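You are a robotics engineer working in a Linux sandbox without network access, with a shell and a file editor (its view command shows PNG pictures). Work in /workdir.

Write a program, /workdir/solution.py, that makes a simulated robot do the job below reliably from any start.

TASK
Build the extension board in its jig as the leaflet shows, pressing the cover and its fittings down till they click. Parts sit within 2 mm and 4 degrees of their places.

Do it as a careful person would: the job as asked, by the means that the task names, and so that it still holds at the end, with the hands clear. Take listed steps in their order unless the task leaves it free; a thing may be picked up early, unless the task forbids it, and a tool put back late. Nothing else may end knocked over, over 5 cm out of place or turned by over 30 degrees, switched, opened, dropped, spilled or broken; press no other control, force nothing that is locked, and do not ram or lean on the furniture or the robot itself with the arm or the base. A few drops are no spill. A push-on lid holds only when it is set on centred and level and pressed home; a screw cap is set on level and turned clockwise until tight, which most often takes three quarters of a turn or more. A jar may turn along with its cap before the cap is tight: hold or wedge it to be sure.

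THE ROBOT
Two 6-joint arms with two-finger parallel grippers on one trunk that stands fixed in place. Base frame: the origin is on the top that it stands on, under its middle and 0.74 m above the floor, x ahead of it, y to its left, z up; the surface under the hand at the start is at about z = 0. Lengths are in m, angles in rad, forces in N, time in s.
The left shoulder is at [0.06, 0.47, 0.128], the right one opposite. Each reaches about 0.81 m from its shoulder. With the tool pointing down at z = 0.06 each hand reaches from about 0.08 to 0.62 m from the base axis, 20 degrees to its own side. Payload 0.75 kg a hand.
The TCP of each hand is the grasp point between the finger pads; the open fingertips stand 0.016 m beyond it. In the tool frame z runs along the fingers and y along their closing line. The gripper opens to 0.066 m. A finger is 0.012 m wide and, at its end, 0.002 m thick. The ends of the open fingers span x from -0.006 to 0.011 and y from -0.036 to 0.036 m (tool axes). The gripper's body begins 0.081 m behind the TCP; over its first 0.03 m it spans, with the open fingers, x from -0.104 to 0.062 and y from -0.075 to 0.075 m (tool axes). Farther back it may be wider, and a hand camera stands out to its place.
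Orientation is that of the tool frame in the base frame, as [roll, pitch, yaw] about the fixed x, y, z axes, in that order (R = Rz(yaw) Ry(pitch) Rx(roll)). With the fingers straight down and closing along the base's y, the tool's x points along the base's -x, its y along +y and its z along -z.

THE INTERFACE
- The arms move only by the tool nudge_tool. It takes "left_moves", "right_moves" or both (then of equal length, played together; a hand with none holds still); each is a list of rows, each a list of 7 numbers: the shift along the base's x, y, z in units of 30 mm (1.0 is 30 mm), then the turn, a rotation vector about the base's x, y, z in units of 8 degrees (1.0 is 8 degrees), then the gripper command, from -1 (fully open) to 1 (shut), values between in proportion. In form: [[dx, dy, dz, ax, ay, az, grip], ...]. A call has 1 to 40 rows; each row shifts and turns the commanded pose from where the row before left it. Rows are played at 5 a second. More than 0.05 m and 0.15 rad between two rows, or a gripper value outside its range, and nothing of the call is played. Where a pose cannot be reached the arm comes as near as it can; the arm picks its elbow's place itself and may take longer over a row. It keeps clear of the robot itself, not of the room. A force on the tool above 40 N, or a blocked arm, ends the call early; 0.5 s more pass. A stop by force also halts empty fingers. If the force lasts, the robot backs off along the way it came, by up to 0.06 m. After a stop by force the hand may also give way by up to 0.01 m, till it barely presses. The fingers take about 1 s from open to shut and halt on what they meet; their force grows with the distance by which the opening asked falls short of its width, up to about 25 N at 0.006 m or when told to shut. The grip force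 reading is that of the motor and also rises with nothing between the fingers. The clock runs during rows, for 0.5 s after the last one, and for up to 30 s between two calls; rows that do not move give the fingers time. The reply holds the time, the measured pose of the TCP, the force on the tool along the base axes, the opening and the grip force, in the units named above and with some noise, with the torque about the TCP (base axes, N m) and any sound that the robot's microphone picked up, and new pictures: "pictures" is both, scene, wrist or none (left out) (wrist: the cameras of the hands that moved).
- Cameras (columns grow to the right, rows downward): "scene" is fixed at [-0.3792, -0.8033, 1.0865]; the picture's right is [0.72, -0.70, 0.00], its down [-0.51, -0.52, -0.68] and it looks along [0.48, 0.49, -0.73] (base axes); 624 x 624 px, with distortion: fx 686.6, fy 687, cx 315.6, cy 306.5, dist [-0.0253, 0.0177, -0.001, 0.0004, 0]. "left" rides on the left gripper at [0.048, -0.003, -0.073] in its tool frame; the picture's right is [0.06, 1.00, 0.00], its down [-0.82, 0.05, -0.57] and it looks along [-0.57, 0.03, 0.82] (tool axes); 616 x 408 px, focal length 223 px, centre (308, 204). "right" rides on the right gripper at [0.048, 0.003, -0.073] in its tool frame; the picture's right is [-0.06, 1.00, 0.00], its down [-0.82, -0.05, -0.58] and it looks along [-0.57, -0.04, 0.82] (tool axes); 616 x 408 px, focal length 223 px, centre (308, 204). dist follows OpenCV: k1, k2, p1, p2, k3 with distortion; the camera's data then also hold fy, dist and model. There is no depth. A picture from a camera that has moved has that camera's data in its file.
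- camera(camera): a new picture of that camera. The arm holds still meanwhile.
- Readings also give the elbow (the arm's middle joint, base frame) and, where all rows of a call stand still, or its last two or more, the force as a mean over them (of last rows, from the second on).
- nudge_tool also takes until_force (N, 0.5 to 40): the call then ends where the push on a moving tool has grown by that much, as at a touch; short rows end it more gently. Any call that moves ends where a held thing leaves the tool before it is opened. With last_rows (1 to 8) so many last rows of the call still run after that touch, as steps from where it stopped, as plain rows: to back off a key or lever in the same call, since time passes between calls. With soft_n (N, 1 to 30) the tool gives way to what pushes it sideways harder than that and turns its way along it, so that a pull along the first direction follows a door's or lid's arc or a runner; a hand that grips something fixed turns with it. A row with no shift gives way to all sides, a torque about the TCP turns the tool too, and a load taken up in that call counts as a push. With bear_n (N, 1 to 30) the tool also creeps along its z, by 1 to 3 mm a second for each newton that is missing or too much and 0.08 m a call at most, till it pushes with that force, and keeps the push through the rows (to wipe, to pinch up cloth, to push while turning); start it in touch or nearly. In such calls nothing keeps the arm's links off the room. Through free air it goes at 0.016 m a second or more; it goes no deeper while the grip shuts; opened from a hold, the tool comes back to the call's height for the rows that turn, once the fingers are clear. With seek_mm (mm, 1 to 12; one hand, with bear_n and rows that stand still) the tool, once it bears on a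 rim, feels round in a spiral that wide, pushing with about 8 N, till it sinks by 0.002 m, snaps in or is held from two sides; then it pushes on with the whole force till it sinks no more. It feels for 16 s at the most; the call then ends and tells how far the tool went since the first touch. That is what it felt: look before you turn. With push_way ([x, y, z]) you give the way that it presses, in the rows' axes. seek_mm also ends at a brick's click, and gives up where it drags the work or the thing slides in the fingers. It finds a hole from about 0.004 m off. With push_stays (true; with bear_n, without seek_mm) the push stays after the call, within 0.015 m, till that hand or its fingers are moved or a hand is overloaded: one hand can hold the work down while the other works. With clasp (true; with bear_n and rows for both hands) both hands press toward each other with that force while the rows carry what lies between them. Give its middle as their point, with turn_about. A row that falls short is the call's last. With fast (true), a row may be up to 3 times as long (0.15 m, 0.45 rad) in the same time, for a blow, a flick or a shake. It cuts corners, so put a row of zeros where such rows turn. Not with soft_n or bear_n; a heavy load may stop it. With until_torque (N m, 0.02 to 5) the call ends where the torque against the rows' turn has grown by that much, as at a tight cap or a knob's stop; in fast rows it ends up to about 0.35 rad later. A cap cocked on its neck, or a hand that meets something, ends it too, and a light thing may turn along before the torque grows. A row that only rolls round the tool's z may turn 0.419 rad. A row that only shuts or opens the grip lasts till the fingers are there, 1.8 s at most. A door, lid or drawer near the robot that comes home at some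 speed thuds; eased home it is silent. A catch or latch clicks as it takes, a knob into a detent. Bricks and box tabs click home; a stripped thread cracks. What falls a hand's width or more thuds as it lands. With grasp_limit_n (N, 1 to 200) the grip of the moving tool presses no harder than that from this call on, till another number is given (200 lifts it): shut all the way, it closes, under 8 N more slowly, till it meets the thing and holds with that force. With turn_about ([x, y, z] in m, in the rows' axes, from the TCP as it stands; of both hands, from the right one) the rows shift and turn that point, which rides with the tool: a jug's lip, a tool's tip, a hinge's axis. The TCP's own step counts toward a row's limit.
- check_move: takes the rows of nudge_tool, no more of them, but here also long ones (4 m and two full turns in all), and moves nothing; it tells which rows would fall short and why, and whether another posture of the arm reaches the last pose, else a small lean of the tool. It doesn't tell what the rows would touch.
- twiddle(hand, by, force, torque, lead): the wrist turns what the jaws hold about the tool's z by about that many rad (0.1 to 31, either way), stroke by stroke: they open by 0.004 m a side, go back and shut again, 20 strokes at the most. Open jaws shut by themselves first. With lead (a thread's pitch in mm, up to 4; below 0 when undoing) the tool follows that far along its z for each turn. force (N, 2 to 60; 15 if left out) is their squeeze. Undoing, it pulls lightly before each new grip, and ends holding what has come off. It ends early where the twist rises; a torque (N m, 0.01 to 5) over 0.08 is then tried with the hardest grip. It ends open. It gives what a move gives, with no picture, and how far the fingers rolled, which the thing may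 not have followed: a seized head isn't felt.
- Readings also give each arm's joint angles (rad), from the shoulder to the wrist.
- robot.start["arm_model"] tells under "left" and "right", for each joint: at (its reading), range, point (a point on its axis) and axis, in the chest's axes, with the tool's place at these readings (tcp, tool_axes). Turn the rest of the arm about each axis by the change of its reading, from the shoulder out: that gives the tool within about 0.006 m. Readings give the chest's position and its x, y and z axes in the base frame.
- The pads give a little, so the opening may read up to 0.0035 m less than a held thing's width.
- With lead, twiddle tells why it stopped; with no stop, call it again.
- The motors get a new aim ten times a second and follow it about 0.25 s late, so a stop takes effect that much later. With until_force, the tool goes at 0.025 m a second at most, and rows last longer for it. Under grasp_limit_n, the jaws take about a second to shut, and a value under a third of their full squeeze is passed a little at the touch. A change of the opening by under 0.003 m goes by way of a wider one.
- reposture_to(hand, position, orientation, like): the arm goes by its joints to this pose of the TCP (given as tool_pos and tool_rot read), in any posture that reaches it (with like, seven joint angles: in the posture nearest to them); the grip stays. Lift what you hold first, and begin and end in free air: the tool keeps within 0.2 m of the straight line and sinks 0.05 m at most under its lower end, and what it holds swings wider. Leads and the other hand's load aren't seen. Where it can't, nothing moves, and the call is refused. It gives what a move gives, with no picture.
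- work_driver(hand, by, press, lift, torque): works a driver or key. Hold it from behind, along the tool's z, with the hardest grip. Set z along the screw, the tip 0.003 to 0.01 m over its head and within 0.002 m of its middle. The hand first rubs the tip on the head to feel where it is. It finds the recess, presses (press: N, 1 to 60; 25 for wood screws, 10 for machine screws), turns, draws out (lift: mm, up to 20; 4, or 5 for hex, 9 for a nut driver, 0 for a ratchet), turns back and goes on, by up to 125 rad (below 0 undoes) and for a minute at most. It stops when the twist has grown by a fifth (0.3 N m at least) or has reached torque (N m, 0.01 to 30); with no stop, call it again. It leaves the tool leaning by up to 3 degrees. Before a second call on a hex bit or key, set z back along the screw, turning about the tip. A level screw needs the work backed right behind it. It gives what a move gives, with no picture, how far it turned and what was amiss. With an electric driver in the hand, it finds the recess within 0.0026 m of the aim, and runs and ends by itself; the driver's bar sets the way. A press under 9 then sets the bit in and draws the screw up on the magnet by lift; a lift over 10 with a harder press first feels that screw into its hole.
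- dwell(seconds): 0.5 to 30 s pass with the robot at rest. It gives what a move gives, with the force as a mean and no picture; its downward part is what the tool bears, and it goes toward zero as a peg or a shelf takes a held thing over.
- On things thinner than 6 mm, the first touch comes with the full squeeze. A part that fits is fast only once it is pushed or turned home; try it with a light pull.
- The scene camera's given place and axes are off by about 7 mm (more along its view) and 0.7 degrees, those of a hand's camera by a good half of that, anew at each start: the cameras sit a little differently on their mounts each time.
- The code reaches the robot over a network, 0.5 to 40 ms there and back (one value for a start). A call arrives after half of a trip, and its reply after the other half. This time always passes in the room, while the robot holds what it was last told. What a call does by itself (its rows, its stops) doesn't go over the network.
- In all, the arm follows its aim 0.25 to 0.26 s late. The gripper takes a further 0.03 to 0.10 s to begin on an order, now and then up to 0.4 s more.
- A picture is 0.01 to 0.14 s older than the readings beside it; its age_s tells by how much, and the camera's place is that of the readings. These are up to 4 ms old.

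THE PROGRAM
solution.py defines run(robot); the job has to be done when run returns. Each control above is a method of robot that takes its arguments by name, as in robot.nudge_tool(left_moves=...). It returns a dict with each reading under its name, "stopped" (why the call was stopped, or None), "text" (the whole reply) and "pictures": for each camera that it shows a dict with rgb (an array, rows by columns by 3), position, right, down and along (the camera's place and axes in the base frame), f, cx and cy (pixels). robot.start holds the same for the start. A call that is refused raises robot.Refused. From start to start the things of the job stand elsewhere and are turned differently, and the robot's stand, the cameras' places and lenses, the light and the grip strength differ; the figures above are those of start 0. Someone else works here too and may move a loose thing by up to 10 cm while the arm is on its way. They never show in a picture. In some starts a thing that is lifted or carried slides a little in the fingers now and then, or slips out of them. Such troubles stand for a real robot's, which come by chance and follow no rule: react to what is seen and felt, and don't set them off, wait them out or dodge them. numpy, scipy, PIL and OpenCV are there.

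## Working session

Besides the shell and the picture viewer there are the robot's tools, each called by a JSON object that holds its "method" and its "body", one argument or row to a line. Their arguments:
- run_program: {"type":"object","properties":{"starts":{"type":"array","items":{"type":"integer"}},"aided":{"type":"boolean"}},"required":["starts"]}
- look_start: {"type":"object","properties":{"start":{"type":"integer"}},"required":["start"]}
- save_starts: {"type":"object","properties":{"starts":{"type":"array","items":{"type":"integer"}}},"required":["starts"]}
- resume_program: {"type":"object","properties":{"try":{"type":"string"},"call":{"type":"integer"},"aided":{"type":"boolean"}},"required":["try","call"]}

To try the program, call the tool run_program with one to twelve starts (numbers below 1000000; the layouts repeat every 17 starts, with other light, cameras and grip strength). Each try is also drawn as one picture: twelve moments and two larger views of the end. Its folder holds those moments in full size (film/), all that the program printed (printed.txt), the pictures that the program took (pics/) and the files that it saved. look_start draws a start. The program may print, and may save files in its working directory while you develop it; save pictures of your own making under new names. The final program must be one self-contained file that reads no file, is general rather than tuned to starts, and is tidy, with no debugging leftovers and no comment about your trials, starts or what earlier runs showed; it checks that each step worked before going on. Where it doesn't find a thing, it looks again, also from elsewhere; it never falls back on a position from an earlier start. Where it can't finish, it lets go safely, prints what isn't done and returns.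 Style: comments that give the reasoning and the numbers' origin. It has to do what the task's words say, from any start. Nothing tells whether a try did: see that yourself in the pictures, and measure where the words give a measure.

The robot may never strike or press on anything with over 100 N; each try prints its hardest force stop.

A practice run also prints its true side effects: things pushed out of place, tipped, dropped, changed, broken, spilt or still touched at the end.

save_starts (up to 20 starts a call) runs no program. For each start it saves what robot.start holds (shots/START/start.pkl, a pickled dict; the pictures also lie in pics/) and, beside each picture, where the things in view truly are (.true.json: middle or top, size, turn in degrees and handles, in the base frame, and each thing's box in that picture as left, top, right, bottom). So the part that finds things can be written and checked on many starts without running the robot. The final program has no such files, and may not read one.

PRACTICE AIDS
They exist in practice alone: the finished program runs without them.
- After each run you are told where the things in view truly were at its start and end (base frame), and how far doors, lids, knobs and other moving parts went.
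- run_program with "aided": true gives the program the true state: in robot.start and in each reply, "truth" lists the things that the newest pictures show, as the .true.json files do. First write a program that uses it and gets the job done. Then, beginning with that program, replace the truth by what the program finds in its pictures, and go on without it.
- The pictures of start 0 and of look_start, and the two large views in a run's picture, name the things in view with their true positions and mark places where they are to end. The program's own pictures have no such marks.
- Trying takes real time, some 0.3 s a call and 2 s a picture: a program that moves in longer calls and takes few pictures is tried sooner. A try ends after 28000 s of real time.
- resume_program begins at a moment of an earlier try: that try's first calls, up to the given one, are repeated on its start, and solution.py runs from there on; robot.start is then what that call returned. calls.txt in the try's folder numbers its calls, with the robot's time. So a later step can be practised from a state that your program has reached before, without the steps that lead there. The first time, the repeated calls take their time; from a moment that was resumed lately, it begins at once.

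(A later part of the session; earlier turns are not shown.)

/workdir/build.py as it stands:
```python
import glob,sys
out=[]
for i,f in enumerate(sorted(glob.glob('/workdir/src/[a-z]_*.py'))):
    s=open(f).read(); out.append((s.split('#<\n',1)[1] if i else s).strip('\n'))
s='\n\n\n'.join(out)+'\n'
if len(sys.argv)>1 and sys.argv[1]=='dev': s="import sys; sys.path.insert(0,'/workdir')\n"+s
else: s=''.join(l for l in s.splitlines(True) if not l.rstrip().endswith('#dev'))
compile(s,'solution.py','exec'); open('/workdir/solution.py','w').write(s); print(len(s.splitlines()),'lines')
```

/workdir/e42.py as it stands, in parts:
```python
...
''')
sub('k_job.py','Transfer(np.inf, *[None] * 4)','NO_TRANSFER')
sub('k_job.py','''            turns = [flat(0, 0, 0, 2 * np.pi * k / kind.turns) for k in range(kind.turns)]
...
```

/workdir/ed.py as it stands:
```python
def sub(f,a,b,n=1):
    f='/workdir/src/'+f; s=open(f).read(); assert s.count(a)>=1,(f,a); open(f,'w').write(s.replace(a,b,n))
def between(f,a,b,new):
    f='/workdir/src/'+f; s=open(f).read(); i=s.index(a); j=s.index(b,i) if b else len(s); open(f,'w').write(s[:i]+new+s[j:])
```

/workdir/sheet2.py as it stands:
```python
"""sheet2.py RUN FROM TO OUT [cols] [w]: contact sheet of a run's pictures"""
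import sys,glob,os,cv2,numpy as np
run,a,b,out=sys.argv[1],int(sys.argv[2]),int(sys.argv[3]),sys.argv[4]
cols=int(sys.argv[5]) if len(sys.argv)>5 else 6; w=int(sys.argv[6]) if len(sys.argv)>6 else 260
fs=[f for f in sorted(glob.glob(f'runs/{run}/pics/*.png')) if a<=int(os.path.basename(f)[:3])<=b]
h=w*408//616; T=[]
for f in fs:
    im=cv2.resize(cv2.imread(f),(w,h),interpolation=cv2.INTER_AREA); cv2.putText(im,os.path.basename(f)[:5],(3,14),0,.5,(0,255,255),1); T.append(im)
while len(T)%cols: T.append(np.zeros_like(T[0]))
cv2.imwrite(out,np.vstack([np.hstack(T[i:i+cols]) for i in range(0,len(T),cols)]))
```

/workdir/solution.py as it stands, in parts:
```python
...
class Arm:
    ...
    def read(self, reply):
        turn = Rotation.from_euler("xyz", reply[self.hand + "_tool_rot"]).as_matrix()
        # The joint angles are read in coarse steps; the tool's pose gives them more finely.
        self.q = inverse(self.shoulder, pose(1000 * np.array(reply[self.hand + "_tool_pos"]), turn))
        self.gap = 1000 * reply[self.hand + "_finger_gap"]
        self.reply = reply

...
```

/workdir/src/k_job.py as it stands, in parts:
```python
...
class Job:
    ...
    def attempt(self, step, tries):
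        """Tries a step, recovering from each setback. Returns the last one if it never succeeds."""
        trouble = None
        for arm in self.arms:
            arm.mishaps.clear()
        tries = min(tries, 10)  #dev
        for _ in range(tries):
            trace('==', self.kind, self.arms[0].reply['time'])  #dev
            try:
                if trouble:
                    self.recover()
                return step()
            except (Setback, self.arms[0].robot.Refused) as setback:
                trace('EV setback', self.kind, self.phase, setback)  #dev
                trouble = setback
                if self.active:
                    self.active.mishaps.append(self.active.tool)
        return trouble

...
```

{"method": "run_program", "body": {
  "starts": [400,401,402,403,404,405,406],
  "aided": false
}}

```text
start 400: the program ran to its end; ended at 861 s after 333 calls; force stops 0; side effects: none; picture: runs/063_start400/film.png
truly, at the start (base frame, m): white lower shell middle [0.222, 0.357, 0.011], turned 83.0 degrees; red contact strip middle [0.454, -0.388, 0.012], turned -66.0 degrees; green contact strip middle [0.044, -0.313, 0.012], turned -110.0 degrees; black contact strip middle [0.2, -0.279, 0.017], turned -89.0 degrees; terminal block middle [0.112, 0.066, 0.01], turned -21.0 degrees; blue cover middle [0.325, 0.022, 0.014], turned 93.0 degrees; socket insert middle [0.104, -0.024, 0.01], turned 165.0 degrees; socket insert middle [0.42, -0.245, 0.01], turned 159.0 degrees; socket insert middle [0.364, -0.378, 0.01], turned 78.0 degrees; socket insert middle [0.207, -0.445, 0.01], turned 154.0 degrees; switch module middle [0.352, 0.284, 0.011], turned 169.0 degrees; fuse holder middle [0.313, 0.184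, 0.011], turned -114.0 degrees; pilot lens middle [0.425, 0.266, 0.01], turned -70.0 degrees; leaflet middle [0.499, 0.025, 0.133], turned -90.0 degrees; strip stand middle [0.233, -0.278, 0.006], turned -89.0 degrees; small parts stand middle [0.305, 0.395, 0.007], turned -90.0 degrees
truly, at the end (base frame, m): white lower shell middle [0.2, 0.027, 0.021], turned -90.0 degrees; blue cover middle [0.2, 0.026, 0.036], turned -90.0 degrees; socket insert middle [0.2, -0.027, 0.049], turned -90.0 degrees; socket insert middle [0.2, 0.019, 0.049], turned -90.0 degrees; socket insert middle [0.2, -0.073, 0.049], turned -90.0 degrees; socket insert middle [0.2, 0.065, 0.049], turned -90.0 degrees; switch module middle [0.2, 0.105, 0.051], turned -90.0 degrees; fuse holder middle [0.186, 0.135, 0.052], turned 95.0 degrees; pilot lens middle [0.213, 0.135, 0.051], turned 72.0 degrees; small parts stand middle [0.305, 0.395, 0.007], turned -90.0 degrees; strip stand middle [0.231, -0.278, 0.006], turned -89.0 degrees

start 401: the program ran to its end; ended at 948 s after 383 calls; force stops 0; side effects: none; picture: runs/063_start401/film.png
truly, at the start (base frame, m): white lower shell middle [0.29, 0.367, 0.011], turned -66.0 degrees; red contact strip middle [0.336, -0.256, 0.017], turned -86.0 degrees; green contact strip middle [0.62, -0.306, 0.012], turned 35.0 degrees; black contact strip middle [0.303, -0.258, 0.017], turned -86.0 degrees; terminal block middle [0.426, 0.292, 0.01], turned 8.0 degrees; blue cover middle [0.398, 0.006, 0.014], turned -93.0 degrees; socket insert middle [0.112, -0.317, 0.01], turned 99.0 degrees; socket insert middle [0.111, -0.073, 0.01], turned 115.0 degrees; socket insert middle [0.445, -0.359, 0.01], turned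 -94.0 degrees; socket insert middle [0.359, -0.436, 0.01], turned 163.0 degrees; switch module middle [0.389, 0.172, 0.011], turned -150.0 degrees; fuse holder middle [0.471, 0.306, 0.011], turned 42.0 degrees; pilot lens middle [0.561, 0.452, 0.01], turned -117.0 degrees; strip stand middle [0.336, -0.256, 0.006], turned -86.0 degrees; leaflet middle [0.61, 0.077, 0.133], turned -88.0 degrees; small parts stand middle [0.405, 0.395, 0.007], turned -90.0 degrees
truly, at the end (base frame, m): white lower shell middle [0.3, 0.027, 0.021], turned -90.0 degrees; blue cover middle [0.3, 0.025, 0.036], turned -90.0 degrees; socket insert middle [0.3, -0.028, 0.049], turned -90.0 degrees; socket insert middle [0.3, 0.018, 0.049], turned -90.0 degrees; socket insert middle [0.3, -0.074, 0.049], turned -90.0 degrees; socket insert middle [0.3, 0.064, 0.049], turned -90.0 degrees; switch module middle [0.3, 0.104, 0.05], turned -90.0 degrees; fuse holder middle [0.286, 0.134, 0.052], turned -99.0 degrees; pilot lens middle [0.313, 0.134, 0.051], turned -177.0 degrees; small parts stand middle [0.405, 0.395, 0.007], turned -90.0 degrees; strip stand middle [0.334, -0.256, 0.006], turned -86.0 degrees

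start 402: the program ran to its end; ended at 982 s after 403 calls; force stops 0; side effects: none; picture: runs/063_start402/film.png
truly, at the start (base frame, m): white lower shell middle [0.191, 0.308, 0.011], turned 79.0 degrees; red contact strip middle [0.118, -0.22, 0.012], turned -116.0 degrees; green contact strip middle [0.473, -0.145, 0.012], turned -86.0 degrees; black contact strip middle [0.43, -0.346, 0.012], turned 110.0 degrees; terminal block middle [0.383, 0.266, 0.01], turned 173.0 degrees; blue cover middle [0.405, 0.053, 0.014], turned -92.0 degrees; socket insert middle [0.208, -0.005, 0.01], turned -99.0 degrees; socket insert middle [0.207, -0.2, 0.01], turned 84.0 degrees; socket insert middle [0.327, -0.51, 0.01], turned 96.0 degrees; socket insert middle [0.524, -0.362, 0.01], turned -90.0 degrees; switch module middle [0.137, 0.038, 0.011], turned 108.0 degrees; fuse holder middle [0.397, 0.468, 0.011], turned 28.0 degrees; pilot lens middle [0.48, 0.124, 0.01], turned 8.0 degrees; strip stand middle [0.33, -0.325, 0.006], turned -90.0 degrees; small parts stand middle [0.405, 0.345, 0.007], turned -90.0 degrees; leaflet middle [0.614, -0.067, 0.133], turned -88.0 degrees
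truly, at the end (base frame, m): white lower shell middle [0.3, -0.023, 0.021], turned -90.0 degrees; blue cover middle [0.3, -0.024, 0.036], turned -90.0 degrees; socket insert middle [0.3, 0.015, 0.049], turned -90.0 degrees; socket insert middle [0.3, -0.031, 0.049], turned -90.0 degrees; socket insert middle [0.3, -0.123, 0.049], turned -90.0 degrees; socket insert middle [0.3, -0.077, 0.049], turned -90.0 degrees; switch module middle [0.301, 0.055, 0.05], turned -90.0 degrees; fuse holder middle [0.287, 0.085, 0.052], turned 178.0 degrees; pilot lens middle [0.314, 0.085, 0.051], turned 44.0 degrees; strip stand middle [0.33, -0.325, 0.006], turned -90.0 degrees; small parts stand middle [0.405, 0.345, 0.007], turned -90.0 degrees; white tray middle [0.235, 0.87, 0.013], turned -90.0 degrees

start 403: the program ran to its end; ended at 873 s after 347 calls; force stops 0; side effects: none; picture: runs/063_start403/film.png
truly, at the start (base frame, m): white lower shell middle [0.185, 0.228, 0.011], turned 122.0 degrees; red contact strip middle [0.609, -0.439, 0.012], turned -72.0 degrees; green contact strip middle [0.363, -0.375, 0.017], turned -90.0 degrees; black contact strip middle [0.132, -0.231, 0.012], turned 21.0 degrees; terminal block middle [0.374, 0.387, 0.01], turned -129.0 degrees; blue cover middle [0.396, -0.058, 0.014], turned -85.0 degrees; socket insert middle [0.426, -0.277, 0.01], turned -109.0 degrees; socket insert middle [0.487, -0.374, 0.01], turned -105.0 degrees; socket insert middle [0.5, -0.502, 0.01], turned -115.0 degrees; socket insert middle [0.31, -0.535, 0.01], turned 19.0 degrees; switch module middle [0.472, 0.144, 0.011], turned -135.0 degrees; fuse holder middle [0.417, 0.102, 0.011], turned -105.0 degrees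; pilot lens middle [0.374, 0.155, 0.01], turned 171.0 degrees; strip stand middle [0.33, -0.375, 0.006], turned -90.0 degrees; leaflet middle [0.614, -0.08, 0.133], turned -88.0 degrees; small parts stand middle [0.405, 0.295, 0.007], turned -90.0 degrees
truly, at the end (base frame, m): white lower shell middle [0.3, -0.073, 0.021], turned -90.0 degrees; blue cover middle [0.3, -0.074, 0.036], turned -90.0 degrees; socket insert middle [0.3, -0.173, 0.049], turned -90.0 degrees; socket insert middle [0.3, -0.127, 0.049], turned -90.0 degrees; socket insert middle [0.3, -0.081, 0.049], turned -90.0 degrees; socket insert middle [0.3, -0.035, 0.049], turned -90.0 degrees; switch module middle [0.301, 0.005, 0.05], turned -90.0 degrees; fuse holder middle [0.287, 0.035, 0.052], turned -147.0 degrees; pilot lens middle [0.314, 0.035, 0.051], turned 167.0 degrees; strip stand middle [0.33, -0.375, 0.006], turned -90.0 degrees

start 404: the program ran to its end; ended at 845 s after 339 calls; force stops 0; side effects: none; picture: runs/063_start404/film.png
truly, at the start (base frame, m): white lower shell middle [0.305, 0.361, 0.011], turned -85.0 degrees; red contact strip middle [0.347, -0.258, 0.017], turned -91.0 degrees; green contact strip middle [0.38, -0.259, 0.017], turned -91.0 degrees; black contact strip middle [0.511, -0.314, 0.012], turned -83.0 degrees; terminal block middle [0.114, 0.283, 0.01], turned 24.0 degrees; blue cover middle [0.413, 0.042, 0.014], turned 99.0 degrees; socket insert middle [0.106, -0.294, 0.01], turned 104.0 degrees; socket insert middle [0.144, -0.121, 0.01], turned 175.0 degrees; socket insert middle [0.36, -0.458, 0.01], turned -172.0 degrees; socket insert middle [0.186, -0.206, 0.01], turned 150.0 degrees; switch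 module middle [0.161, 0.323, 0.011], turned 155.0 degrees; fuse holder middle [0.379, 0.47, 0.011], turned -70.0 degrees; pilot lens middle [0.593, 0.331, 0.01], turned 34.0 degrees; leaflet middle [0.58, 0.026, 0.133], turned -91.0 degrees; strip stand middle [0.347, -0.258, 0.006], turned -91.0 degrees; small parts stand middle [0.405, 0.395, 0.007], turned -90.0 degrees
truly, at the end (base frame, m): white lower shell middle [0.3, 0.027, 0.021], turned -90.0 degrees; blue cover middle [0.3, 0.025, 0.036], turned -90.0 degrees; socket insert middle [0.3, 0.018, 0.049], turned -90.0 degrees; socket insert middle [0.3, -0.074, 0.049], turned -90.0 degrees; socket insert middle [0.3, 0.064, 0.049], turned -90.0 degrees; socket insert middle [0.3, -0.028, 0.049], turned -90.0 degrees; switch module middle [0.301, 0.104, 0.05], turned -90.0 degrees; fuse holder middle [0.287, 0.135, 0.052], turned -48.0 degrees; pilot lens middle [0.314, 0.134, 0.051], turned 43.0 degrees; small parts stand middle [0.405, 0.395, 0.007], turned -90.0 degrees; strip stand middle [0.346, -0.259, 0.006], turned -91.0 degrees

start 405: the program ran to its end; ended at 906 s after 354 calls; force stops 0; side effects: none; picture: runs/063_start405/film.png
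truly, at the start (base frame, m): white lower shell middle [0.231, 0.391, 0.011], turned -77.0 degrees; red contact strip middle [0.423, -0.228, 0.012], turned -91.0 degrees; green contact strip middle [0.519, -0.47, 0.012], turned -102.0 degrees; black contact strip middle [0.166, -0.315, 0.012], turned 73.0 degrees; terminal block middle [0.434, 0.305, 0.01], turned 178.0 degrees; blue cover middle [0.404, 0.024, 0.014], turned -87.0 degrees; socket insert middle [0.226, 0.023, 0.01], turned -173.0 degrees; socket insert middle [0.135, -0.075, 0.01], turned 120.0 degrees; socket insert middle [0.355, -0.484, 0.01], turned -17.0 degrees; socket insert middle [0.607, -0.269, 0.01], turned -31.0 degrees; switch module middle [0.181, 0.131, 0.011], turned -66.0 degrees; fuse holder middle [0.353, 0.482, 0.011], turned -171.0 degrees; pilot lens middle [0.161, 0.216, 0.01], turned -111.0 degrees; strip stand middle [0.33, -0.275, 0.006], turned -90.0 degrees; leaflet middle [0.586, 0.117, 0.133], turned -88.0 degrees; small parts stand middle [0.405, 0.395, 0.007], turned -90.0 degrees
truly, at the end (base frame, m): white lower shell middle [0.299, 0.027, 0.021], turned -90.0 degrees; blue cover middle [0.299, 0.026, 0.036], turned -90.0 degrees; socket insert middle [0.299, -0.073, 0.049], turned -90.0 degrees; socket insert middle [0.299, 0.019, 0.049], turned -90.0 degrees; socket insert middle [0.299, 0.065, 0.049], turned -90.0 degrees; switch module middle [0.3, 0.105, 0.05], turned -90.0 degrees; fuse holder middle [0.286, 0.135, 0.052], turned 153.0 degrees; pilot lens middle [0.313, 0.135, 0.051], turned 27.0 degrees; small parts stand middle [0.405, 0.395, 0.007], turned -90.0 degrees; strip stand middle [0.33, -0.275, 0.006], turned -90.0 degrees

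start 406: the program ran to its end; ended at 875 s after 355 calls; force stops 0; side effects: none; picture: runs/063_start406/film.png
truly, at the start (base frame, m): white lower shell middle [0.154, 0.092, 0.011], turned 79.0 degrees; red contact strip middle [0.28, -0.325, 0.017], turned -90.0 degrees; green contact strip middle [0.137, -0.314, 0.012], turned -136.0 degrees; black contact strip middle [0.412, -0.52, 0.012], turned -156.0 degrees; terminal block middle [0.409, 0.161, 0.01], turned 70.0 degrees; blue cover middle [0.378, -0.008, 0.014], turned -80.0 degrees; socket insert middle [0.379, -0.259, 0.01], turned -89.0 degrees; socket insert middle [0.455, -0.338, 0.01], turned -148.0 degrees; socket insert middle [0.282, -0.474, 0.01], turned 109.0 degrees; socket insert middle [0.547, -0.379, 0.01], turned -2.0 degrees; switch module middle [0.323, 0.488, 0.011], turned -160.0 degrees; fuse holder middle [0.349, 0.153, 0.011], turned -163.0 degrees; pilot lens middle [0.075, 0.316, 0.01], turned -32.0 degrees; leaflet middle [0.557, -0.03, 0.133], turned -87.0 degrees; strip stand middle [0.28, -0.325, 0.006], turned -90.0 degrees; small parts stand middle [0.355, 0.345, 0.007], turned -90.0 degrees
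truly, at the end (base frame, m): white lower shell middle [0.251, -0.023, 0.021], turned -90.0 degrees; blue cover middle [0.251, -0.024, 0.036], turned -90.0 degrees; socket insert middle [0.251, -0.123, 0.049], turned -90.0 degrees; socket insert middle [0.251, -0.077, 0.049], turned -90.0 degrees; socket insert middle [0.251, -0.031, 0.049], turned -90.0 degrees; socket insert middle [0.25, 0.015, 0.049], turned -90.0 degrees; switch module middle [0.251, 0.055, 0.05], turned -90.0 degrees; fuse holder middle [0.237, 0.085, 0.052], turned 162.0 degrees; pilot lens middle [0.264, 0.085, 0.051], turned -79.0 degrees; small parts stand middle [0.355, 0.345, 0.007], turned -90.0 degrees; strip stand middle [0.278, -0.325, 0.006], turned -90.0 degrees; white tray middle [0.185, 0.87, 0.013], turned -90.0 degrees
```

```bash
cd /workdir && export OMP_NUM_THREADS=1 && python - <<'E'
from ed import sub
sub('k_job.py', """                trouble = setback
                if self.active:""", """                print(f"Setback: {setback}.")
                trouble = setback
                if self.active:""", 1)
E
python build.py; diff solution.py old/final_060.py; python -c "import ast;ast.parse(open('/workdir/solution.py').read())"; cp solution.py old/final_064.py; rm -rf old/src16 old/final_063.py; cp -r src old/src16; wc -c runs/063*/printed.txt; python sheet2.py 063_start405 335 999 /tmp/a.png 5 320
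```

```text
2380 lines
2350d2349
<                 print(f"Setback: {setback}.")
0 runs/063_start400/printed.txt
0 runs/063_start401/printed.txt
0 runs/063_start402/printed.txt
0 runs/063_start403/printed.txt
0 runs/063_start404/printed.txt
0 runs/063_start405/printed.txt
0 runs/063_start406/printed.txt
0 total
```

View /tmp/a.png

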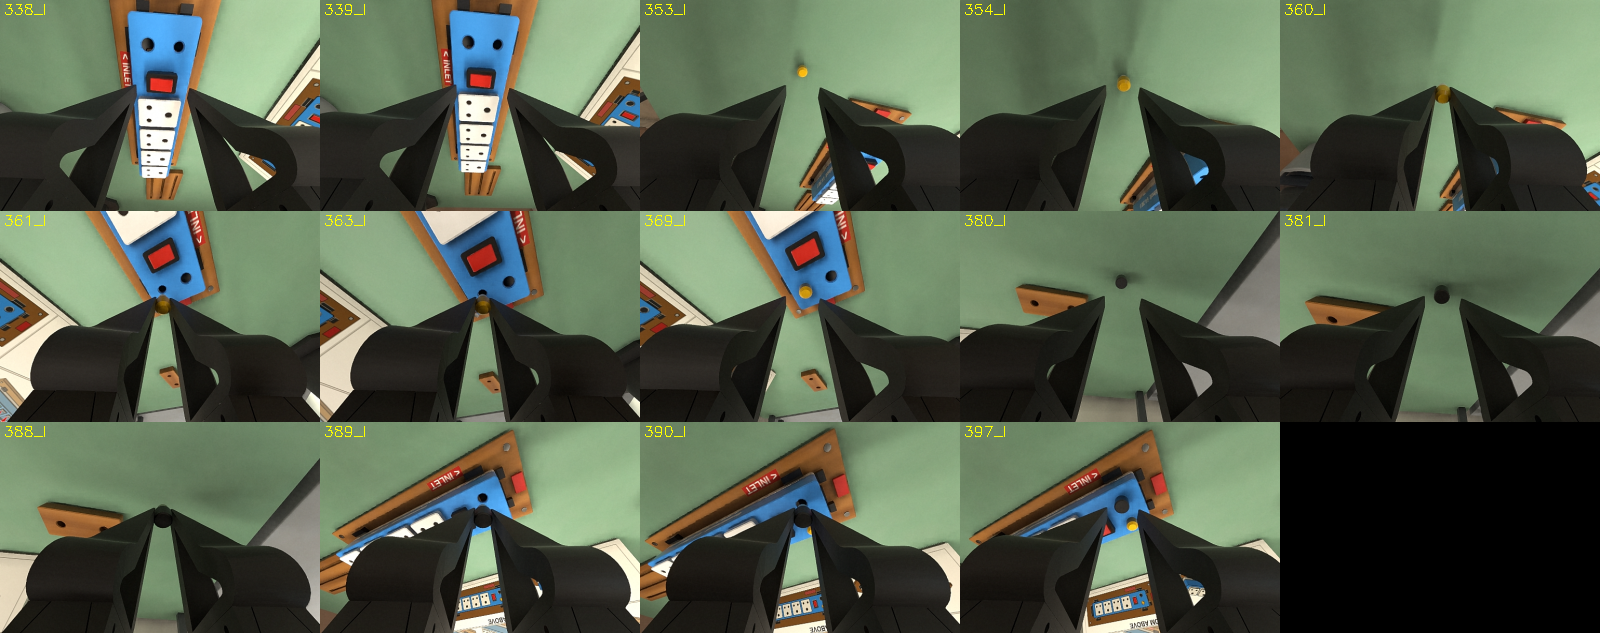

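{"method": "run_program", "body": {
  "starts": [417,418,419,420,421,422,423],
  "aided": false
}}

```text
start 417: the program ran to its end; ended at 997 s after 392 calls; force stops 0; side effects: none; picture: runs/064_start417/film.png
truly, at the start (base frame, m): white lower shell middle [0.222, 0.357, 0.011], turned 83.0 degrees; red contact strip middle [0.454, -0.388, 0.012], turned -66.0 degrees; green contact strip middle [0.044, -0.313, 0.012], turned -110.0 degrees; black contact strip middle [0.2, -0.279, 0.017], turned -89.0 degrees; terminal block middle [0.112, 0.066, 0.01], turned -21.0 degrees; blue cover middle [0.325, 0.022, 0.014], turned 93.0 degrees; socket insert middle [0.104, -0.024, 0.01], turned 165.0 degrees; socket insert middle [0.42, -0.245, 0.01], turned 159.0 degrees; socket insert middle [0.364, -0.378, 0.01], turned 78.0 degrees; socket insert middle [0.207, -0.445, 0.01], turned 154.0 degrees; switch module middle [0.352, 0.284, 0.011], turned 169.0 degrees; fuse holder middle [0.313, 0.184, 0.011], turned -114.0 degrees; pilot lens middle [0.425, 0.266, 0.01], turned -70.0 degrees; leaflet middle [0.499, 0.025, 0.133], turned -90.0 degrees; strip stand middle [0.233, -0.278, 0.006], turned -89.0 degrees; small parts stand middle [0.305, 0.395, 0.007], turned -90.0 degrees
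truly, at the end (base frame, m): white lower shell middle [0.2, 0.027, 0.021], turned -90.0 degrees; blue cover middle [0.2, 0.026, 0.036], turned -90.0 degrees; socket insert middle [0.199, -0.027, 0.049], turned -90.0 degrees; socket insert middle [0.2, 0.019, 0.049], turned -90.0 degrees; socket insert middle [0.199, -0.073, 0.049], turned -90.0 degrees; socket insert middle [0.2, 0.065, 0.049], turned -90.0 degrees; switch module middle [0.2, 0.105, 0.05], turned -90.0 degrees; fuse holder middle [0.186, 0.135, 0.052], turned 81.0 degrees; pilot lens middle [0.213, 0.135, 0.051], turned 72.0 degrees; small parts stand middle [0.305, 0.395, 0.007], turned -90.0 degrees; strip stand middle [0.231, -0.278, 0.006], turned -89.0 degrees

start 418: the program ran to its end; ended at 880 s after 359 calls; force stops 0; side effects: none; picture: runs/064_start418/film.png
truly, at the start (base frame, m): white lower shell middle [0.29, 0.367, 0.011], turned -66.0 degrees; red contact strip middle [0.336, -0.256, 0.017], turned -86.0 degrees; green contact strip middle [0.62, -0.306, 0.012], turned 35.0 degrees; black contact strip middle [0.303, -0.258, 0.017], turned -86.0 degrees; terminal block middle [0.426, 0.292, 0.01], turned 8.0 degrees; blue cover middle [0.398, 0.006, 0.014], turned -93.0 degrees; socket insert middle [0.112, -0.317, 0.01], turned 99.0 degrees; socket insert middle [0.111, -0.073, 0.01], turned 115.0 degrees; socket insert middle [0.445, -0.359, 0.01], turned -94.0 degrees; socket insert middle [0.359, -0.436, 0.01], turned 163.0 degrees; switch module middle [0.389, 0.172, 0.011], turned -150.0 degrees; fuse holder middle [0.471, 0.306, 0.011], turned 42.0 degrees; pilot lens middle [0.561, 0.452, 0.01], turned -117.0 degrees; strip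 stand middle [0.336, -0.256, 0.006], turned -86.0 degrees; leaflet middle [0.61, 0.077, 0.133], turned -88.0 degrees; small parts stand middle [0.405, 0.395, 0.007], turned -90.0 degrees
truly, at the end (base frame, m): white lower shell middle [0.3, 0.026, 0.021], turned -90.0 degrees; blue cover middle [0.3, 0.025, 0.036], turned -90.0 degrees; socket insert middle [0.3, -0.028, 0.049], turned -90.0 degrees; socket insert middle [0.3, 0.018, 0.049], turned -90.0 degrees; socket insert middle [0.3, -0.074, 0.049], turned -90.0 degrees; socket insert middle [0.301, 0.064, 0.049], turned -90.0 degrees; switch module middle [0.301, 0.104, 0.05], turned -91.0 degrees; fuse holder middle [0.287, 0.134, 0.052], turned -93.0 degrees; pilot lens middle [0.314, 0.134, 0.051], turned 168.0 degrees; small parts stand middle [0.405, 0.395, 0.007], turned -90.0 degrees; strip stand middle [0.335, -0.256, 0.006], turned -86.0 degrees
Setback: the socket is not where it was.

start 419: the program ran to its end; ended at 980 s after 396 calls; force stops 2, the hardest at 45 N; side effects: none; picture: runs/064_start419/film.png
truly, at the start (base frame, m): white lower shell middle [0.191, 0.308, 0.011], turned 78.0 degrees; red contact strip middle [0.118, -0.22, 0.012], turned -116.0 degrees; green contact strip middle [0.473, -0.145, 0.012], turned -86.0 degrees; black contact strip middle [0.43, -0.346, 0.012], turned 110.0 degrees; terminal block middle [0.383, 0.266, 0.01], turned 173.0 degrees; blue cover middle [0.405, 0.053, 0.014], turned -92.0 degrees; socket insert middle [0.208, -0.005, 0.01], turned -99.0 degrees; socket insert middle [0.207, -0.2, 0.01], turned 84.0 degrees; socket insert middle [0.327, -0.511, 0.01], turned 96.0 degrees; socket insert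 middle [0.524, -0.363, 0.01], turned -90.0 degrees; switch module middle [0.137, 0.038, 0.011], turned 108.0 degrees; fuse holder middle [0.397, 0.468, 0.011], turned 28.0 degrees; pilot lens middle [0.48, 0.124, 0.01], turned 8.0 degrees; strip stand middle [0.33, -0.325, 0.006], turned -90.0 degrees; small parts stand middle [0.405, 0.345, 0.007], turned -90.0 degrees; leaflet middle [0.614, -0.067, 0.133], turned -88.0 degrees
truly, at the end (base frame, m): white lower shell middle [0.301, -0.023, 0.021], turned -90.0 degrees; blue cover middle [0.301, -0.024, 0.036], turned -90.0 degrees; socket insert middle [0.301, 0.015, 0.049], turned -90.0 degrees; socket insert middle [0.301, -0.031, 0.049], turned -90.0 degrees; socket insert middle [0.301, -0.123, 0.049], turned -90.0 degrees; socket insert middle [0.301, -0.077, 0.049], turned -90.0 degrees; switch module middle [0.301, 0.054, 0.051], turned -90.0 degrees; fuse holder middle [0.287, 0.085, 0.052], turned -172.0 degrees; pilot lens middle [0.314, 0.085, 0.051], turned -149.0 degrees; strip stand middle [0.33, -0.325, 0.006], turned -90.0 degrees; small parts stand middle [0.405, 0.345, 0.007], turned -90.0 degrees; white tray middle [0.235, 0.87, 0.013], turned -90.0 degrees
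Setback: the left arm was stopped in row 2 (left hand): the force on the tool passed its limit at 40 N (the readings are from after the stop); the commanded pose is now the measured one.
Setback: the left arm was stopped in row 1 (left hand): the force on the tool passed its limit at 45 N (the readings are from after the stop); the commanded pose is now the measured one.

start 420: the program ran to its end; ended at 825 s after 346 calls; force stops 0; side effects: none; picture: runs/064_start420/film.png
truly, at the start (base frame, m): white lower shell middle [0.185, 0.228, 0.011], turned 122.0 degrees; red contact strip middle [0.609, -0.439, 0.012], turned -72.0 degrees; green contact strip middle [0.363, -0.375, 0.017], turned -90.0 degrees; black contact strip middle [0.132, -0.231, 0.012], turned 21.0 degrees; terminal block middle [0.374, 0.387, 0.01], turned -129.0 degrees; blue cover middle [0.396, -0.059, 0.014], turned -85.0 degrees; socket insert middle [0.426, -0.277, 0.01], turned -109.0 degrees; socket insert middle [0.487, -0.374, 0.01], turned -105.0 degrees; socket insert middle [0.5, -0.502, 0.01], turned -115.0 degrees; socket insert middle [0.31, -0.535, 0.01], turned 19.0 degrees; switch module middle [0.472, 0.144, 0.011], turned -135.0 degrees; fuse holder middle [0.417, 0.101, 0.011], turned -105.0 degrees; strip stand middle [0.33, -0.375, 0.006], turned -90.0 degrees; leaflet middle [0.614, -0.08, 0.133], turned -88.0 degrees; small parts stand middle [0.405, 0.295, 0.007], turned -90.0 degrees
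truly, at the end (base frame, m): white lower shell middle [0.3, -0.073, 0.021], turned -90.0 degrees; blue cover middle [0.3, -0.075, 0.036], turned -90.0 degrees; socket insert middle [0.299, -0.174, 0.049], turned -90.0 degrees; socket insert middle [0.3, -0.128, 0.049], turned -91.0 degrees; socket insert middle [0.3, -0.082, 0.049], turned -90.0 degrees; socket insert middle [0.3, -0.036, 0.049], turned -91.0 degrees; switch module middle [0.301, 0.004, 0.051], turned -91.0 degrees; fuse holder middle [0.287, 0.035, 0.052], turned -36.0 degrees; pilot lens middle [0.314, 0.034, 0.051], turned 38.0 degrees; strip stand middle [0.329, -0.375, 0.006], turned -90.0 degrees; small parts stand middle [0.405, 0.295, 0.007], turned -90.0 degrees; white tray middle [0.235, 0.82, 0.013], turned -90.0 degrees
Setback: the shell is not where it was.

start 421: the program ran to its end; ended at 939 s after 383 calls; force stops 0; side effects: none; picture: runs/064_start421/film.png
truly, at the start (base frame, m): white lower shell middle [0.306, 0.361, 0.011], turned -85.0 degrees; red contact strip middle [0.347, -0.258, 0.017], turned -91.0 degrees; green contact strip middle [0.38, -0.259, 0.017], turned -91.0 degrees; black contact strip middle [0.511, -0.314, 0.012], turned -83.0 degrees; terminal block middle [0.114, 0.283, 0.01], turned 24.0 degrees; blue cover middle [0.413, 0.042, 0.014], turned 99.0 degrees; socket insert middle [0.106, -0.294, 0.01], turned 104.0 degrees; socket insert middle [0.144, -0.121, 0.01], turned 175.0 degrees; socket insert middle [0.36, -0.458, 0.01], turned -172.0 degrees; socket insert middle [0.186, -0.206, 0.01], turned 150.0 degrees; switch module middle [0.161, 0.323, 0.011], turned 155.0 degrees; fuse holder middle [0.38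, 0.47, 0.011], turned -70.0 degrees; pilot lens middle [0.593, 0.331, 0.01], turned 34.0 degrees; strip stand middle [0.347, -0.258, 0.006], turned -91.0 degrees; leaflet middle [0.58, 0.025, 0.133], turned -91.0 degrees; small parts stand middle [0.405, 0.395, 0.007], turned -90.0 degrees
truly, at the end (base frame, m): white lower shell middle [0.3, 0.027, 0.021], turned -90.0 degrees; blue cover middle [0.3, 0.025, 0.036], turned -90.0 degrees; socket insert middle [0.3, 0.064, 0.049], turned -90.0 degrees; socket insert middle [0.299, -0.074, 0.049], turned -90.0 degrees; socket insert middle [0.3, -0.028, 0.049], turned -90.0 degrees; socket insert middle [0.3, 0.018, 0.049], turned -90.0 degrees; switch module middle [0.3, 0.104, 0.05], turned -90.0 degrees; fuse holder middle [0.286, 0.134, 0.052], turned -93.0 degrees; pilot lens middle [0.313, 0.134, 0.051], turned -42.0 degrees; small parts stand middle [0.405, 0.395, 0.007], turned -90.0 degrees; strip stand middle [0.345, -0.259, 0.006], turned -91.0 degrees
Setback: the fingers do not get down beside the cover.
Setback: the switch is not where it was.

start 422: the program ran to its end; ended at 921 s after 384 calls; force stops 0; side effects: none; picture: runs/064_start422/film.png
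truly, at the start (base frame, m): white lower shell middle [0.231, 0.391, 0.011], turned -77.0 degrees; red contact strip middle [0.423, -0.228, 0.012], turned -91.0 degrees; green contact strip middle [0.519, -0.47, 0.012], turned -102.0 degrees; black contact strip middle [0.166, -0.315, 0.012], turned 73.0 degrees; terminal block middle [0.434, 0.305, 0.01], turned 178.0 degrees; blue cover middle [0.404, 0.024, 0.014], turned -87.0 degrees; socket insert middle [0.226, 0.023, 0.01], turned -173.0 degrees; socket insert middle [0.135, -0.075, 0.01], turned 120.0 degrees; socket insert middle [0.355, -0.484, 0.01], turned -17.0 degrees; socket insert middle [0.607, -0.269, 0.01], turned -31.0 degrees; switch module middle [0.181, 0.131, 0.011], turned -66.0 degrees; fuse holder middle [0.353, 0.482, 0.011], turned -171.0 degrees; pilot lens middle [0.161, 0.216, 0.01], turned -111.0 degrees; strip stand middle [0.33, -0.275, 0.006], turned -90.0 degrees; leaflet middle [0.586, 0.117, 0.133], turned -88.0 degrees; small parts stand middle [0.405, 0.395, 0.007], turned -90.0 degrees
truly, at the end (base frame, m): white lower shell middle [0.299, 0.027, 0.021], turned -90.0 degrees; blue cover middle [0.299, 0.026, 0.036], turned -90.0 degrees; socket insert middle [0.299, -0.027, 0.049], turned -90.0 degrees; socket insert middle [0.299, -0.073, 0.049], turned -90.0 degrees; socket insert middle [0.299, 0.019, 0.049], turned -90.0 degrees; socket insert middle [0.3, 0.065, 0.049], turned -90.0 degrees; switch module middle [0.3, 0.105, 0.05], turned -90.0 degrees; fuse holder middle [0.286, 0.135, 0.052], turned 154.0 degrees; pilot lens middle [0.313, 0.135, 0.051], turned 11.0 degrees; small parts stand middle [0.405, 0.395, 0.007], turned -90.0 degrees; strip stand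 middle [0.33, -0.275, 0.006], turned -90.0 degrees
Setback: the shell is not where it was.

start 423: the program ran to its end; ended at 967 s after 376 calls; force stops 0; side effects: none; picture: runs/064_start423/film.png
truly, at the start (base frame, m): white lower shell middle [0.154, 0.092, 0.011], turned 79.0 degrees; red contact strip middle [0.28, -0.325, 0.017], turned -90.0 degrees; green contact strip middle [0.137, -0.314, 0.012], turned -136.0 degrees; black contact strip middle [0.412, -0.52, 0.012], turned -156.0 degrees; terminal block middle [0.409, 0.161, 0.01], turned 70.0 degrees; blue cover middle [0.378, -0.008, 0.014], turned -80.0 degrees; socket insert middle [0.379, -0.259, 0.01], turned -89.0 degrees; socket insert middle [0.455, -0.338, 0.01], turned -148.0 degrees; socket insert middle [0.282, -0.474, 0.01], turned 109.0 degrees; socket insert middle [0.547, -0.379, 0.01], turned -2.0 degrees; switch module middle [0.323, 0.488, 0.011], turned -160.0 degrees; fuse holder middle [0.349, 0.153, 0.011], turned -163.0 degrees; pilot lens middle [0.075, 0.316, 0.01], turned -32.0 degrees; leaflet middle [0.557, -0.03, 0.133], turned -87.0 degrees; strip stand middle [0.28, -0.325, 0.006], turned -90.0 degrees; small parts stand middle [0.355, 0.345, 0.007], turned -90.0 degrees
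truly, at the end (base frame, m): white lower shell middle [0.25, -0.023, 0.021], turned -90.0 degrees; blue cover middle [0.25, -0.024, 0.036], turned -90.0 degrees; socket insert middle [0.25, -0.123, 0.049], turned -90.0 degrees; socket insert middle [0.25, -0.077, 0.049], turned -90.0 degrees; socket insert middle [0.25, -0.031, 0.049], turned -90.0 degrees; socket insert middle [0.25, 0.015, 0.049], turned -90.0 degrees; switch module middle [0.25, 0.055, 0.051], turned -90.0 degrees; fuse holder middle [0.236, 0.085, 0.052], turned -87.0 degrees; pilot lens middle [0.263, 0.085, 0.051], turned 106.0 degrees; small parts stand middle [0.355, 0.345, 0.007], turned -90.0 degrees; strip stand middle [0.278, -0.325, 0.006], turned -90.0 degrees
```

```bash
cd /workdir && export OMP_NUM_THREADS=1 && grep -v "nudge_tool$" runs/064_start419/calls.txt | head; python sheet2.py 064_start419 0 999 /tmp/a.png 12 150; awk '{printf "%s:%s ", $1,$2}' runs/064_start419/calls.txt | cut -c1-4200
```

```text
1:5.8 2:7.5 3:11.5 4:13.1 5:17.9 6:21.4 7:26.1 8:30.4 9:36.7 10:40.8 11:45.2 12:51.9 13:58.8 14:65.0 15:69.1 16:72.8 17:78.5 18:83.8 19:87.9 20:95.5 21:102.8 22:107.8 23:111.9 24:116.5 25:120.5 26:130.9 27:135.1 28:138.5 29:140.6 30:142.6 31:144.5 32:146.3 33:147.2 34:148.2 35:149.1 36:150.1 37:151.0 38:152.0 39:153.2 40:154.5 41:156.5 42:157.2 43:165.3 44:169.7 45:172.9 46:174.8 47:176.8 48:178.5 49:179.5 50:180.4 51:181.4 52:182.3 53:183.3 54:184.2 55:185.2 56:186.1 57:187.1 58:187.8 59:189.3 60:190.5 61:192.4 62:193.2 63:201.3 64:205.5 65:208.9 66:210.8 67:212.8 68:214.5 69:216.7 70:218.4 71:226.2 72:228.0 73:230.6 74:232.8 75:234.9 76:236.7 77:238.2 78:239.2 79:240.1 80:241.1 81:242.0 82:242.9 83:243.9 84:245.9 85:247.4 86:252.4 87:260.3 88:264.8 89:268.1 90:271.0 91:273.0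 92:274.5 93:275.9 94:277.6 95:281.9 96:283.6 97:286.2 98:288.3 99:290.1 100:291.6 101:292.6 102:293.5 103:294.5 104:295.4 105:296.4 106:297.3 107:298.2 108:299.6 109:300.9 110:306.1 111:311.0 112:313.9 113:316.7 114:318.6 115:320.2 116:321.1 117:322.7 118:324.4 119:332.1 120:333.8 121:336.4 122:338.5 123:340.3 124:341.6 125:342.8 126:359.5 127:360.6 128:361.8 129:363.1 130:368.1 131:372.6 132:375.3 133:378.2 134:380.3 135:382.3 136:383.8 137:385.2 138:386.9 139:394.1 140:395.9 141:398.5 142:400.7 143:402.8 144:405.0 145:406.7 146:408.2 147:409.4 148:410.4 149:411.3 150:412.2 151:414.6 152:416.0 153:420.9 154:427.9 155:432.1 156:434.6 157:437.0 158:439.0 159:440.7 160:442.5 161:444.2 162:449.4 163:451.1 164:453.6 165:455.8 166:457.9 167:460.0 168:462.2 169:464.3 170:466.1 171:467.6 172:468.8 173:469.9 174:472.1 175:473.4 176:478.4 177:480.1 178:486.9 179:489.0 180:491.6 181:496.8 182:501.0 183:504.1 184:506.0 185:508.0 186:509.5 187:511.7 188:513.4 189:516.9 190:518.5 191:521.0 192:523.1 193:525.3 194:527.4 195:529.2 196:530.7 197:531.9 198:533.4 199:535.2 200:538.2 201:540.4 202:542.5 203:544.7 204:546.2 205:547.4 206:548.5 207:549.7 208:550.8 209:551.8 210:553.3 211:555.4 212:558.0 213:561.0 214:562.9 215:564.6 216:566.6 217:568.3 218:570.7 219:572.5 220:575.0 221:577.2 222:579.3 223:581.5 224:583.6 225:585.8 226:587.5 227:588.9 228:590.0 229:591.4 230:592.9 231:595.7 232:597.9 233:599.6 234:600.8 235:601.7 236:602.8 237:603.8 238:605.3 239:611.5 240:615.6 241:618.4 242:621.0 243:623.0 244:624.3 245:626.5 246:628.2 247:635.2 248:637.0 249:639.6 250:641.8 251:643.9 252:646.1 253:647.8 254:649.2 255:650.5 256:651.9 257:655.0 258:657.1 259:658.9 260:660.0 261:661.1 262:662.1 263:663.6 264:670.6 265:673.1 266:675.8 267:677.9 268:679.9 269:681.2 270:683.2 271:684.9 272:689.2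 273:691.1 274:693.9 275:696.0 276:698.1 277:700.3 278:702.5 279:704.2 280:705.5 281:706.7 282:708.0 283:709.6 284:712.7 285:714.9 286:716.6 287:717.8 288:718.9 289:719.9 290:721.4 291:728.1 292:730.5 293:733.1 294:735.0 295:736.6 296:738.7 297:740.5 298:747.4 299:749.3 300:752.0 301:754.1 302:756.3 303:758.0 304:759.5 305:760.9 306:762.4 307:765.6 308:767.7 309:769.5 310:770.6 311:771.7 312:772.7 313:774.2 314:777.8 315:784.4 316:790.7 317:793.2 318:795.9 319:798.0 320:800.0 321:801.7 322:803.6 323:805.4 324:813.5 325:815.3 326:817.9 327:820.0 328:822.1 329:824.3 330:826.4 331:828.2 332:829.5 333:830.7 334:844.0 335:845.2 336:846.7 337:848.3 338:857.5 339:858.4 340:861.6 341:864.4 342:866.4 343:868.1 344:869.1 345:870.8 346:872.6 347:880.5 348:882.3 349:884.8 350:887.0 351:889.1 352:890.9 353:892.2 354:893.6 355:895.1 356:897.3 357:899.5 358:901.2 359:902.1 360:903.1 361:904.2 362:905.4 363:906.3 364:907.9 365:914.0 366:916.6 367:919.4 368:921.4 369:923.3 370:924.9 371:926.6 372:934.6 373:936.6 374:939.3 375:941.5 376:943.6 377:945.7 378:947.9 379:950.0 380:951.8 381:953.3 382:955.5 383:957.1 384:959.3 385:961.5 386:963.2 387:964.2 388:965.1 389:966.0 390:967.0 391:967.9 392:968.9 393:970.0 394:971.0 395:972.5 396:980.2 
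```

View /tmp/a.png

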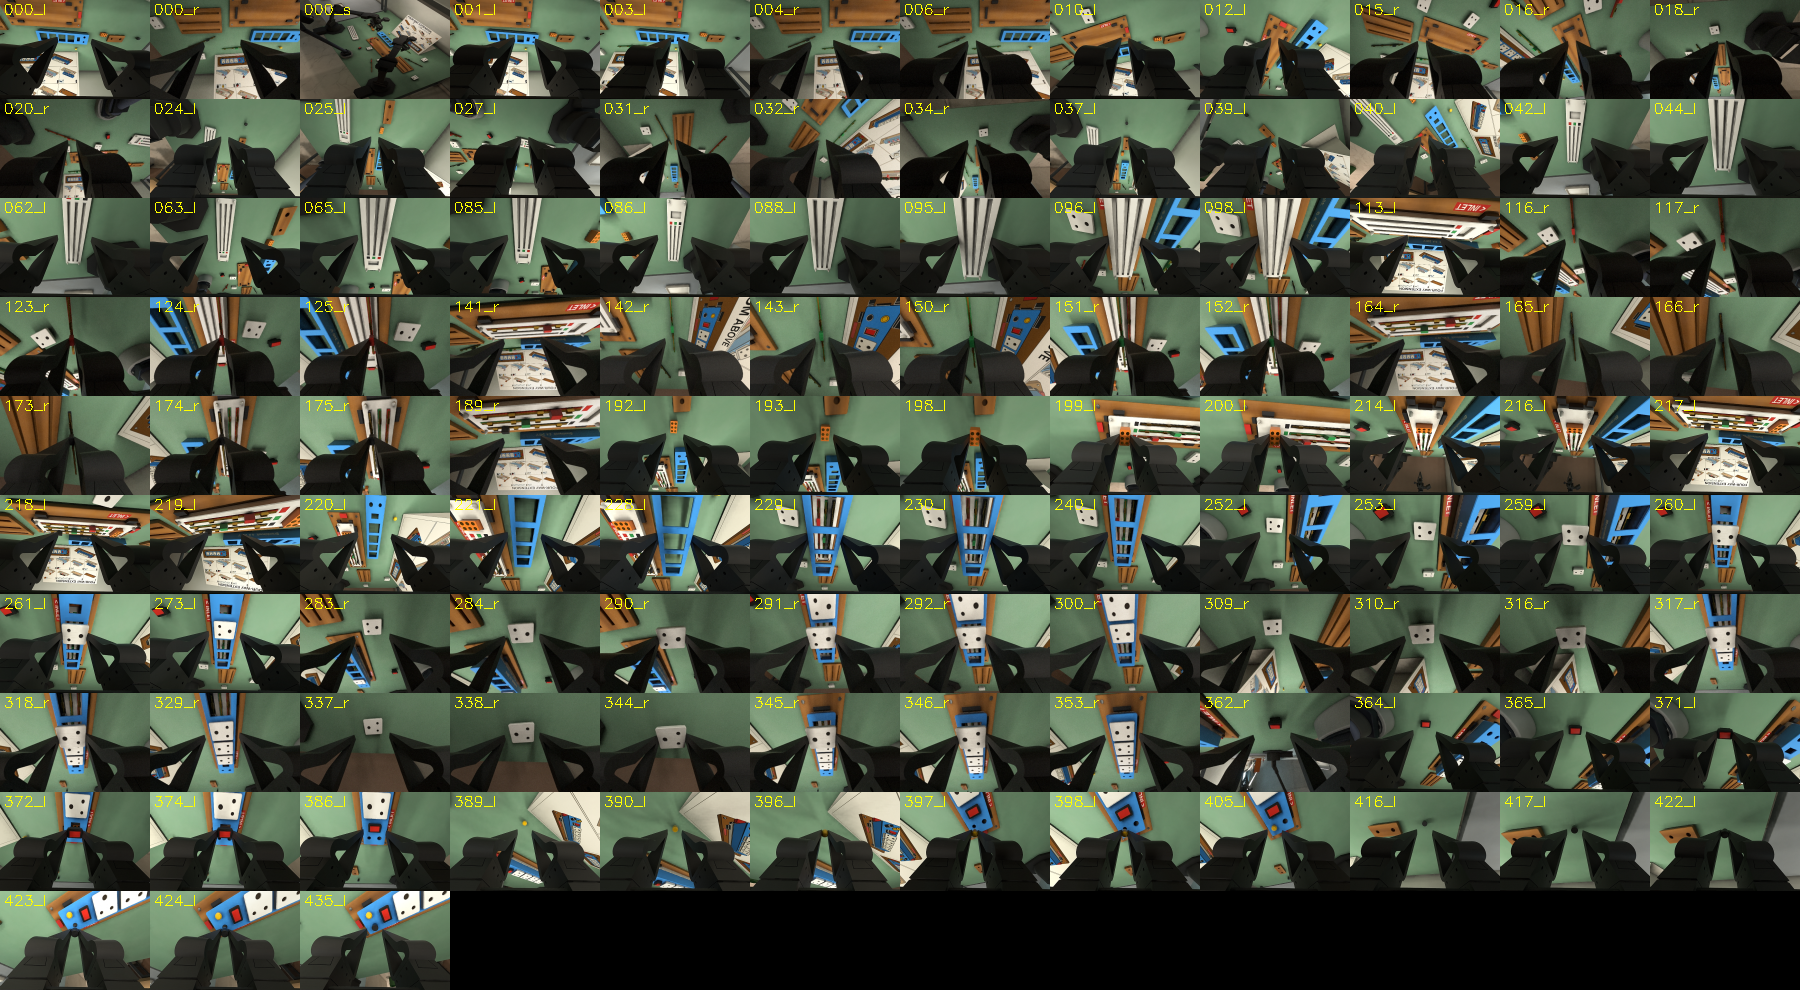

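```bash
cd /workdir && cat > solution.py <<'E'
def run(robot):
    s = robot.start
    print({k: s[k] for k in s if k.startswith("left_")}, s["stopped"])
    r = robot.nudge_tool(left_moves=[[0, 0, 0, 0, 0, 0, -1]], pictures="both")
    print({k: r[k] for k in r if k.startswith("left_")}, r["stopped"])
    print([(t["name"], t["centre"], t["yaw"], t["tilt"]) for t in r["truth"] if "shell" in t["name"]])
E
```

```text
(no output)
```

{"method": "resume_program", "body": {
  "try": "064_start419",
  "call": 37,
  "aided": true
}}

```text
start 419: the program ran to its end; ended at 152 s after 1 calls; force stops 0; side effects: none; picture: runs/065_start419/film.png
truly, at the start (base frame, m): white lower shell middle [0.191, 0.308, 0.011], turned 78.0 degrees; red contact strip middle [0.118, -0.22, 0.012], turned -116.0 degrees; green contact strip middle [0.473, -0.145, 0.012], turned -86.0 degrees; black contact strip middle [0.43, -0.346, 0.012], turned 110.0 degrees; terminal block middle [0.383, 0.266, 0.01], turned 173.0 degrees; blue cover middle [0.405, 0.053, 0.014], turned -92.0 degrees; socket insert middle [0.208, -0.005, 0.01], turned -99.0 degrees; socket insert middle [0.207, -0.2, 0.01], turned 84.0 degrees; socket insert middle [0.327, -0.511, 0.01], turned 96.0 degrees; socket insert middle [0.524, -0.363, 0.01], turned -90.0 degrees; switch module middle [0.137, 0.038, 0.011], turned 108.0 degrees; fuse holder middle [0.397, 0.468, 0.011], turned 28.0 degrees; pilot lens middle [0.48, 0.124, 0.01], turned 8.0 degrees; strip stand middle [0.33, -0.325, 0.006], turned -90.0 degrees; small parts stand middle [0.405, 0.345, 0.007], turned -90.0 degrees; leaflet middle [0.614, -0.067, 0.133], turned -88.0 degrees
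truly, at the end (base frame, m): white lower shell middle [0.191, 0.308, 0.011], turned 78.0 degrees; red contact strip middle [0.118, -0.22, 0.012], turned -116.0 degrees; green contact strip middle [0.473, -0.145, 0.012], turned -86.0 degrees; black contact strip middle [0.43, -0.346, 0.012], turned 110.0 degrees; terminal block middle [0.383, 0.266, 0.01], turned 173.0 degrees; blue cover middle [0.405, 0.053, 0.014], turned -92.0 degrees; socket insert middle [0.208, -0.005, 0.01], turned -99.0 degrees; socket insert middle [0.207, -0.2, 0.01], turned 84.0 degrees; socket insert middle [0.327, -0.511, 0.01], turned 96.0 degrees; socket insert middle [0.524, -0.363, 0.01], turned -90.0 degrees; switch module middle [0.137, 0.038, 0.011], turned 108.0 degrees; fuse holder middle [0.397, 0.468, 0.011], turned 28.0 degrees; pilot lens middle [0.48, 0.124, 0.01], turned 8.0 degrees; small parts stand middle [0.405, 0.345, 0.007], turned -90.0 degrees; strip stand middle [0.33, -0.325, 0.006], turned -90.0 degrees
{'left_tool_pos': [0.1926, 0.3145, 0.0167], 'left_tool_rot': [3.117, -0.004, -1.752], 'left_contact_force': [-5.1, 5.9, 29.2], 'left_torque': [0.24, 0.77, -0.07], 'left_finger_gap': 0.0661, 'left_grasp_force': 0.1, 'left_joint angles': [0.846, -0.192, 0.0, 2.574, 0.028, 0.777, 2.217], 'left_elbow': [0.0611, 0.469, 0.4341]} None
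{'left_tool_pos': [0.1926, 0.3145, 0.0167], 'left_tool_rot': [3.117, -0.004, -1.752], 'left_contact_force': [-5.4, 6.8, 29.4], 'left_mean force': [-5.24, 6.17, 29.27], 'left_torque': [0.24, 0.65, -0.07], 'left_finger_gap': 0.0661, 'left_grasp_force': 0.1, 'left_joint angles': [0.846, -0.192, 0.0, 2.574, 0.028, 0.777, 2.215], 'left_elbow': [0.0611, 0.469, 0.4341]} None
[('white lower shell', [0.191, 0.308, 0.011], 78.0, 0)]
```

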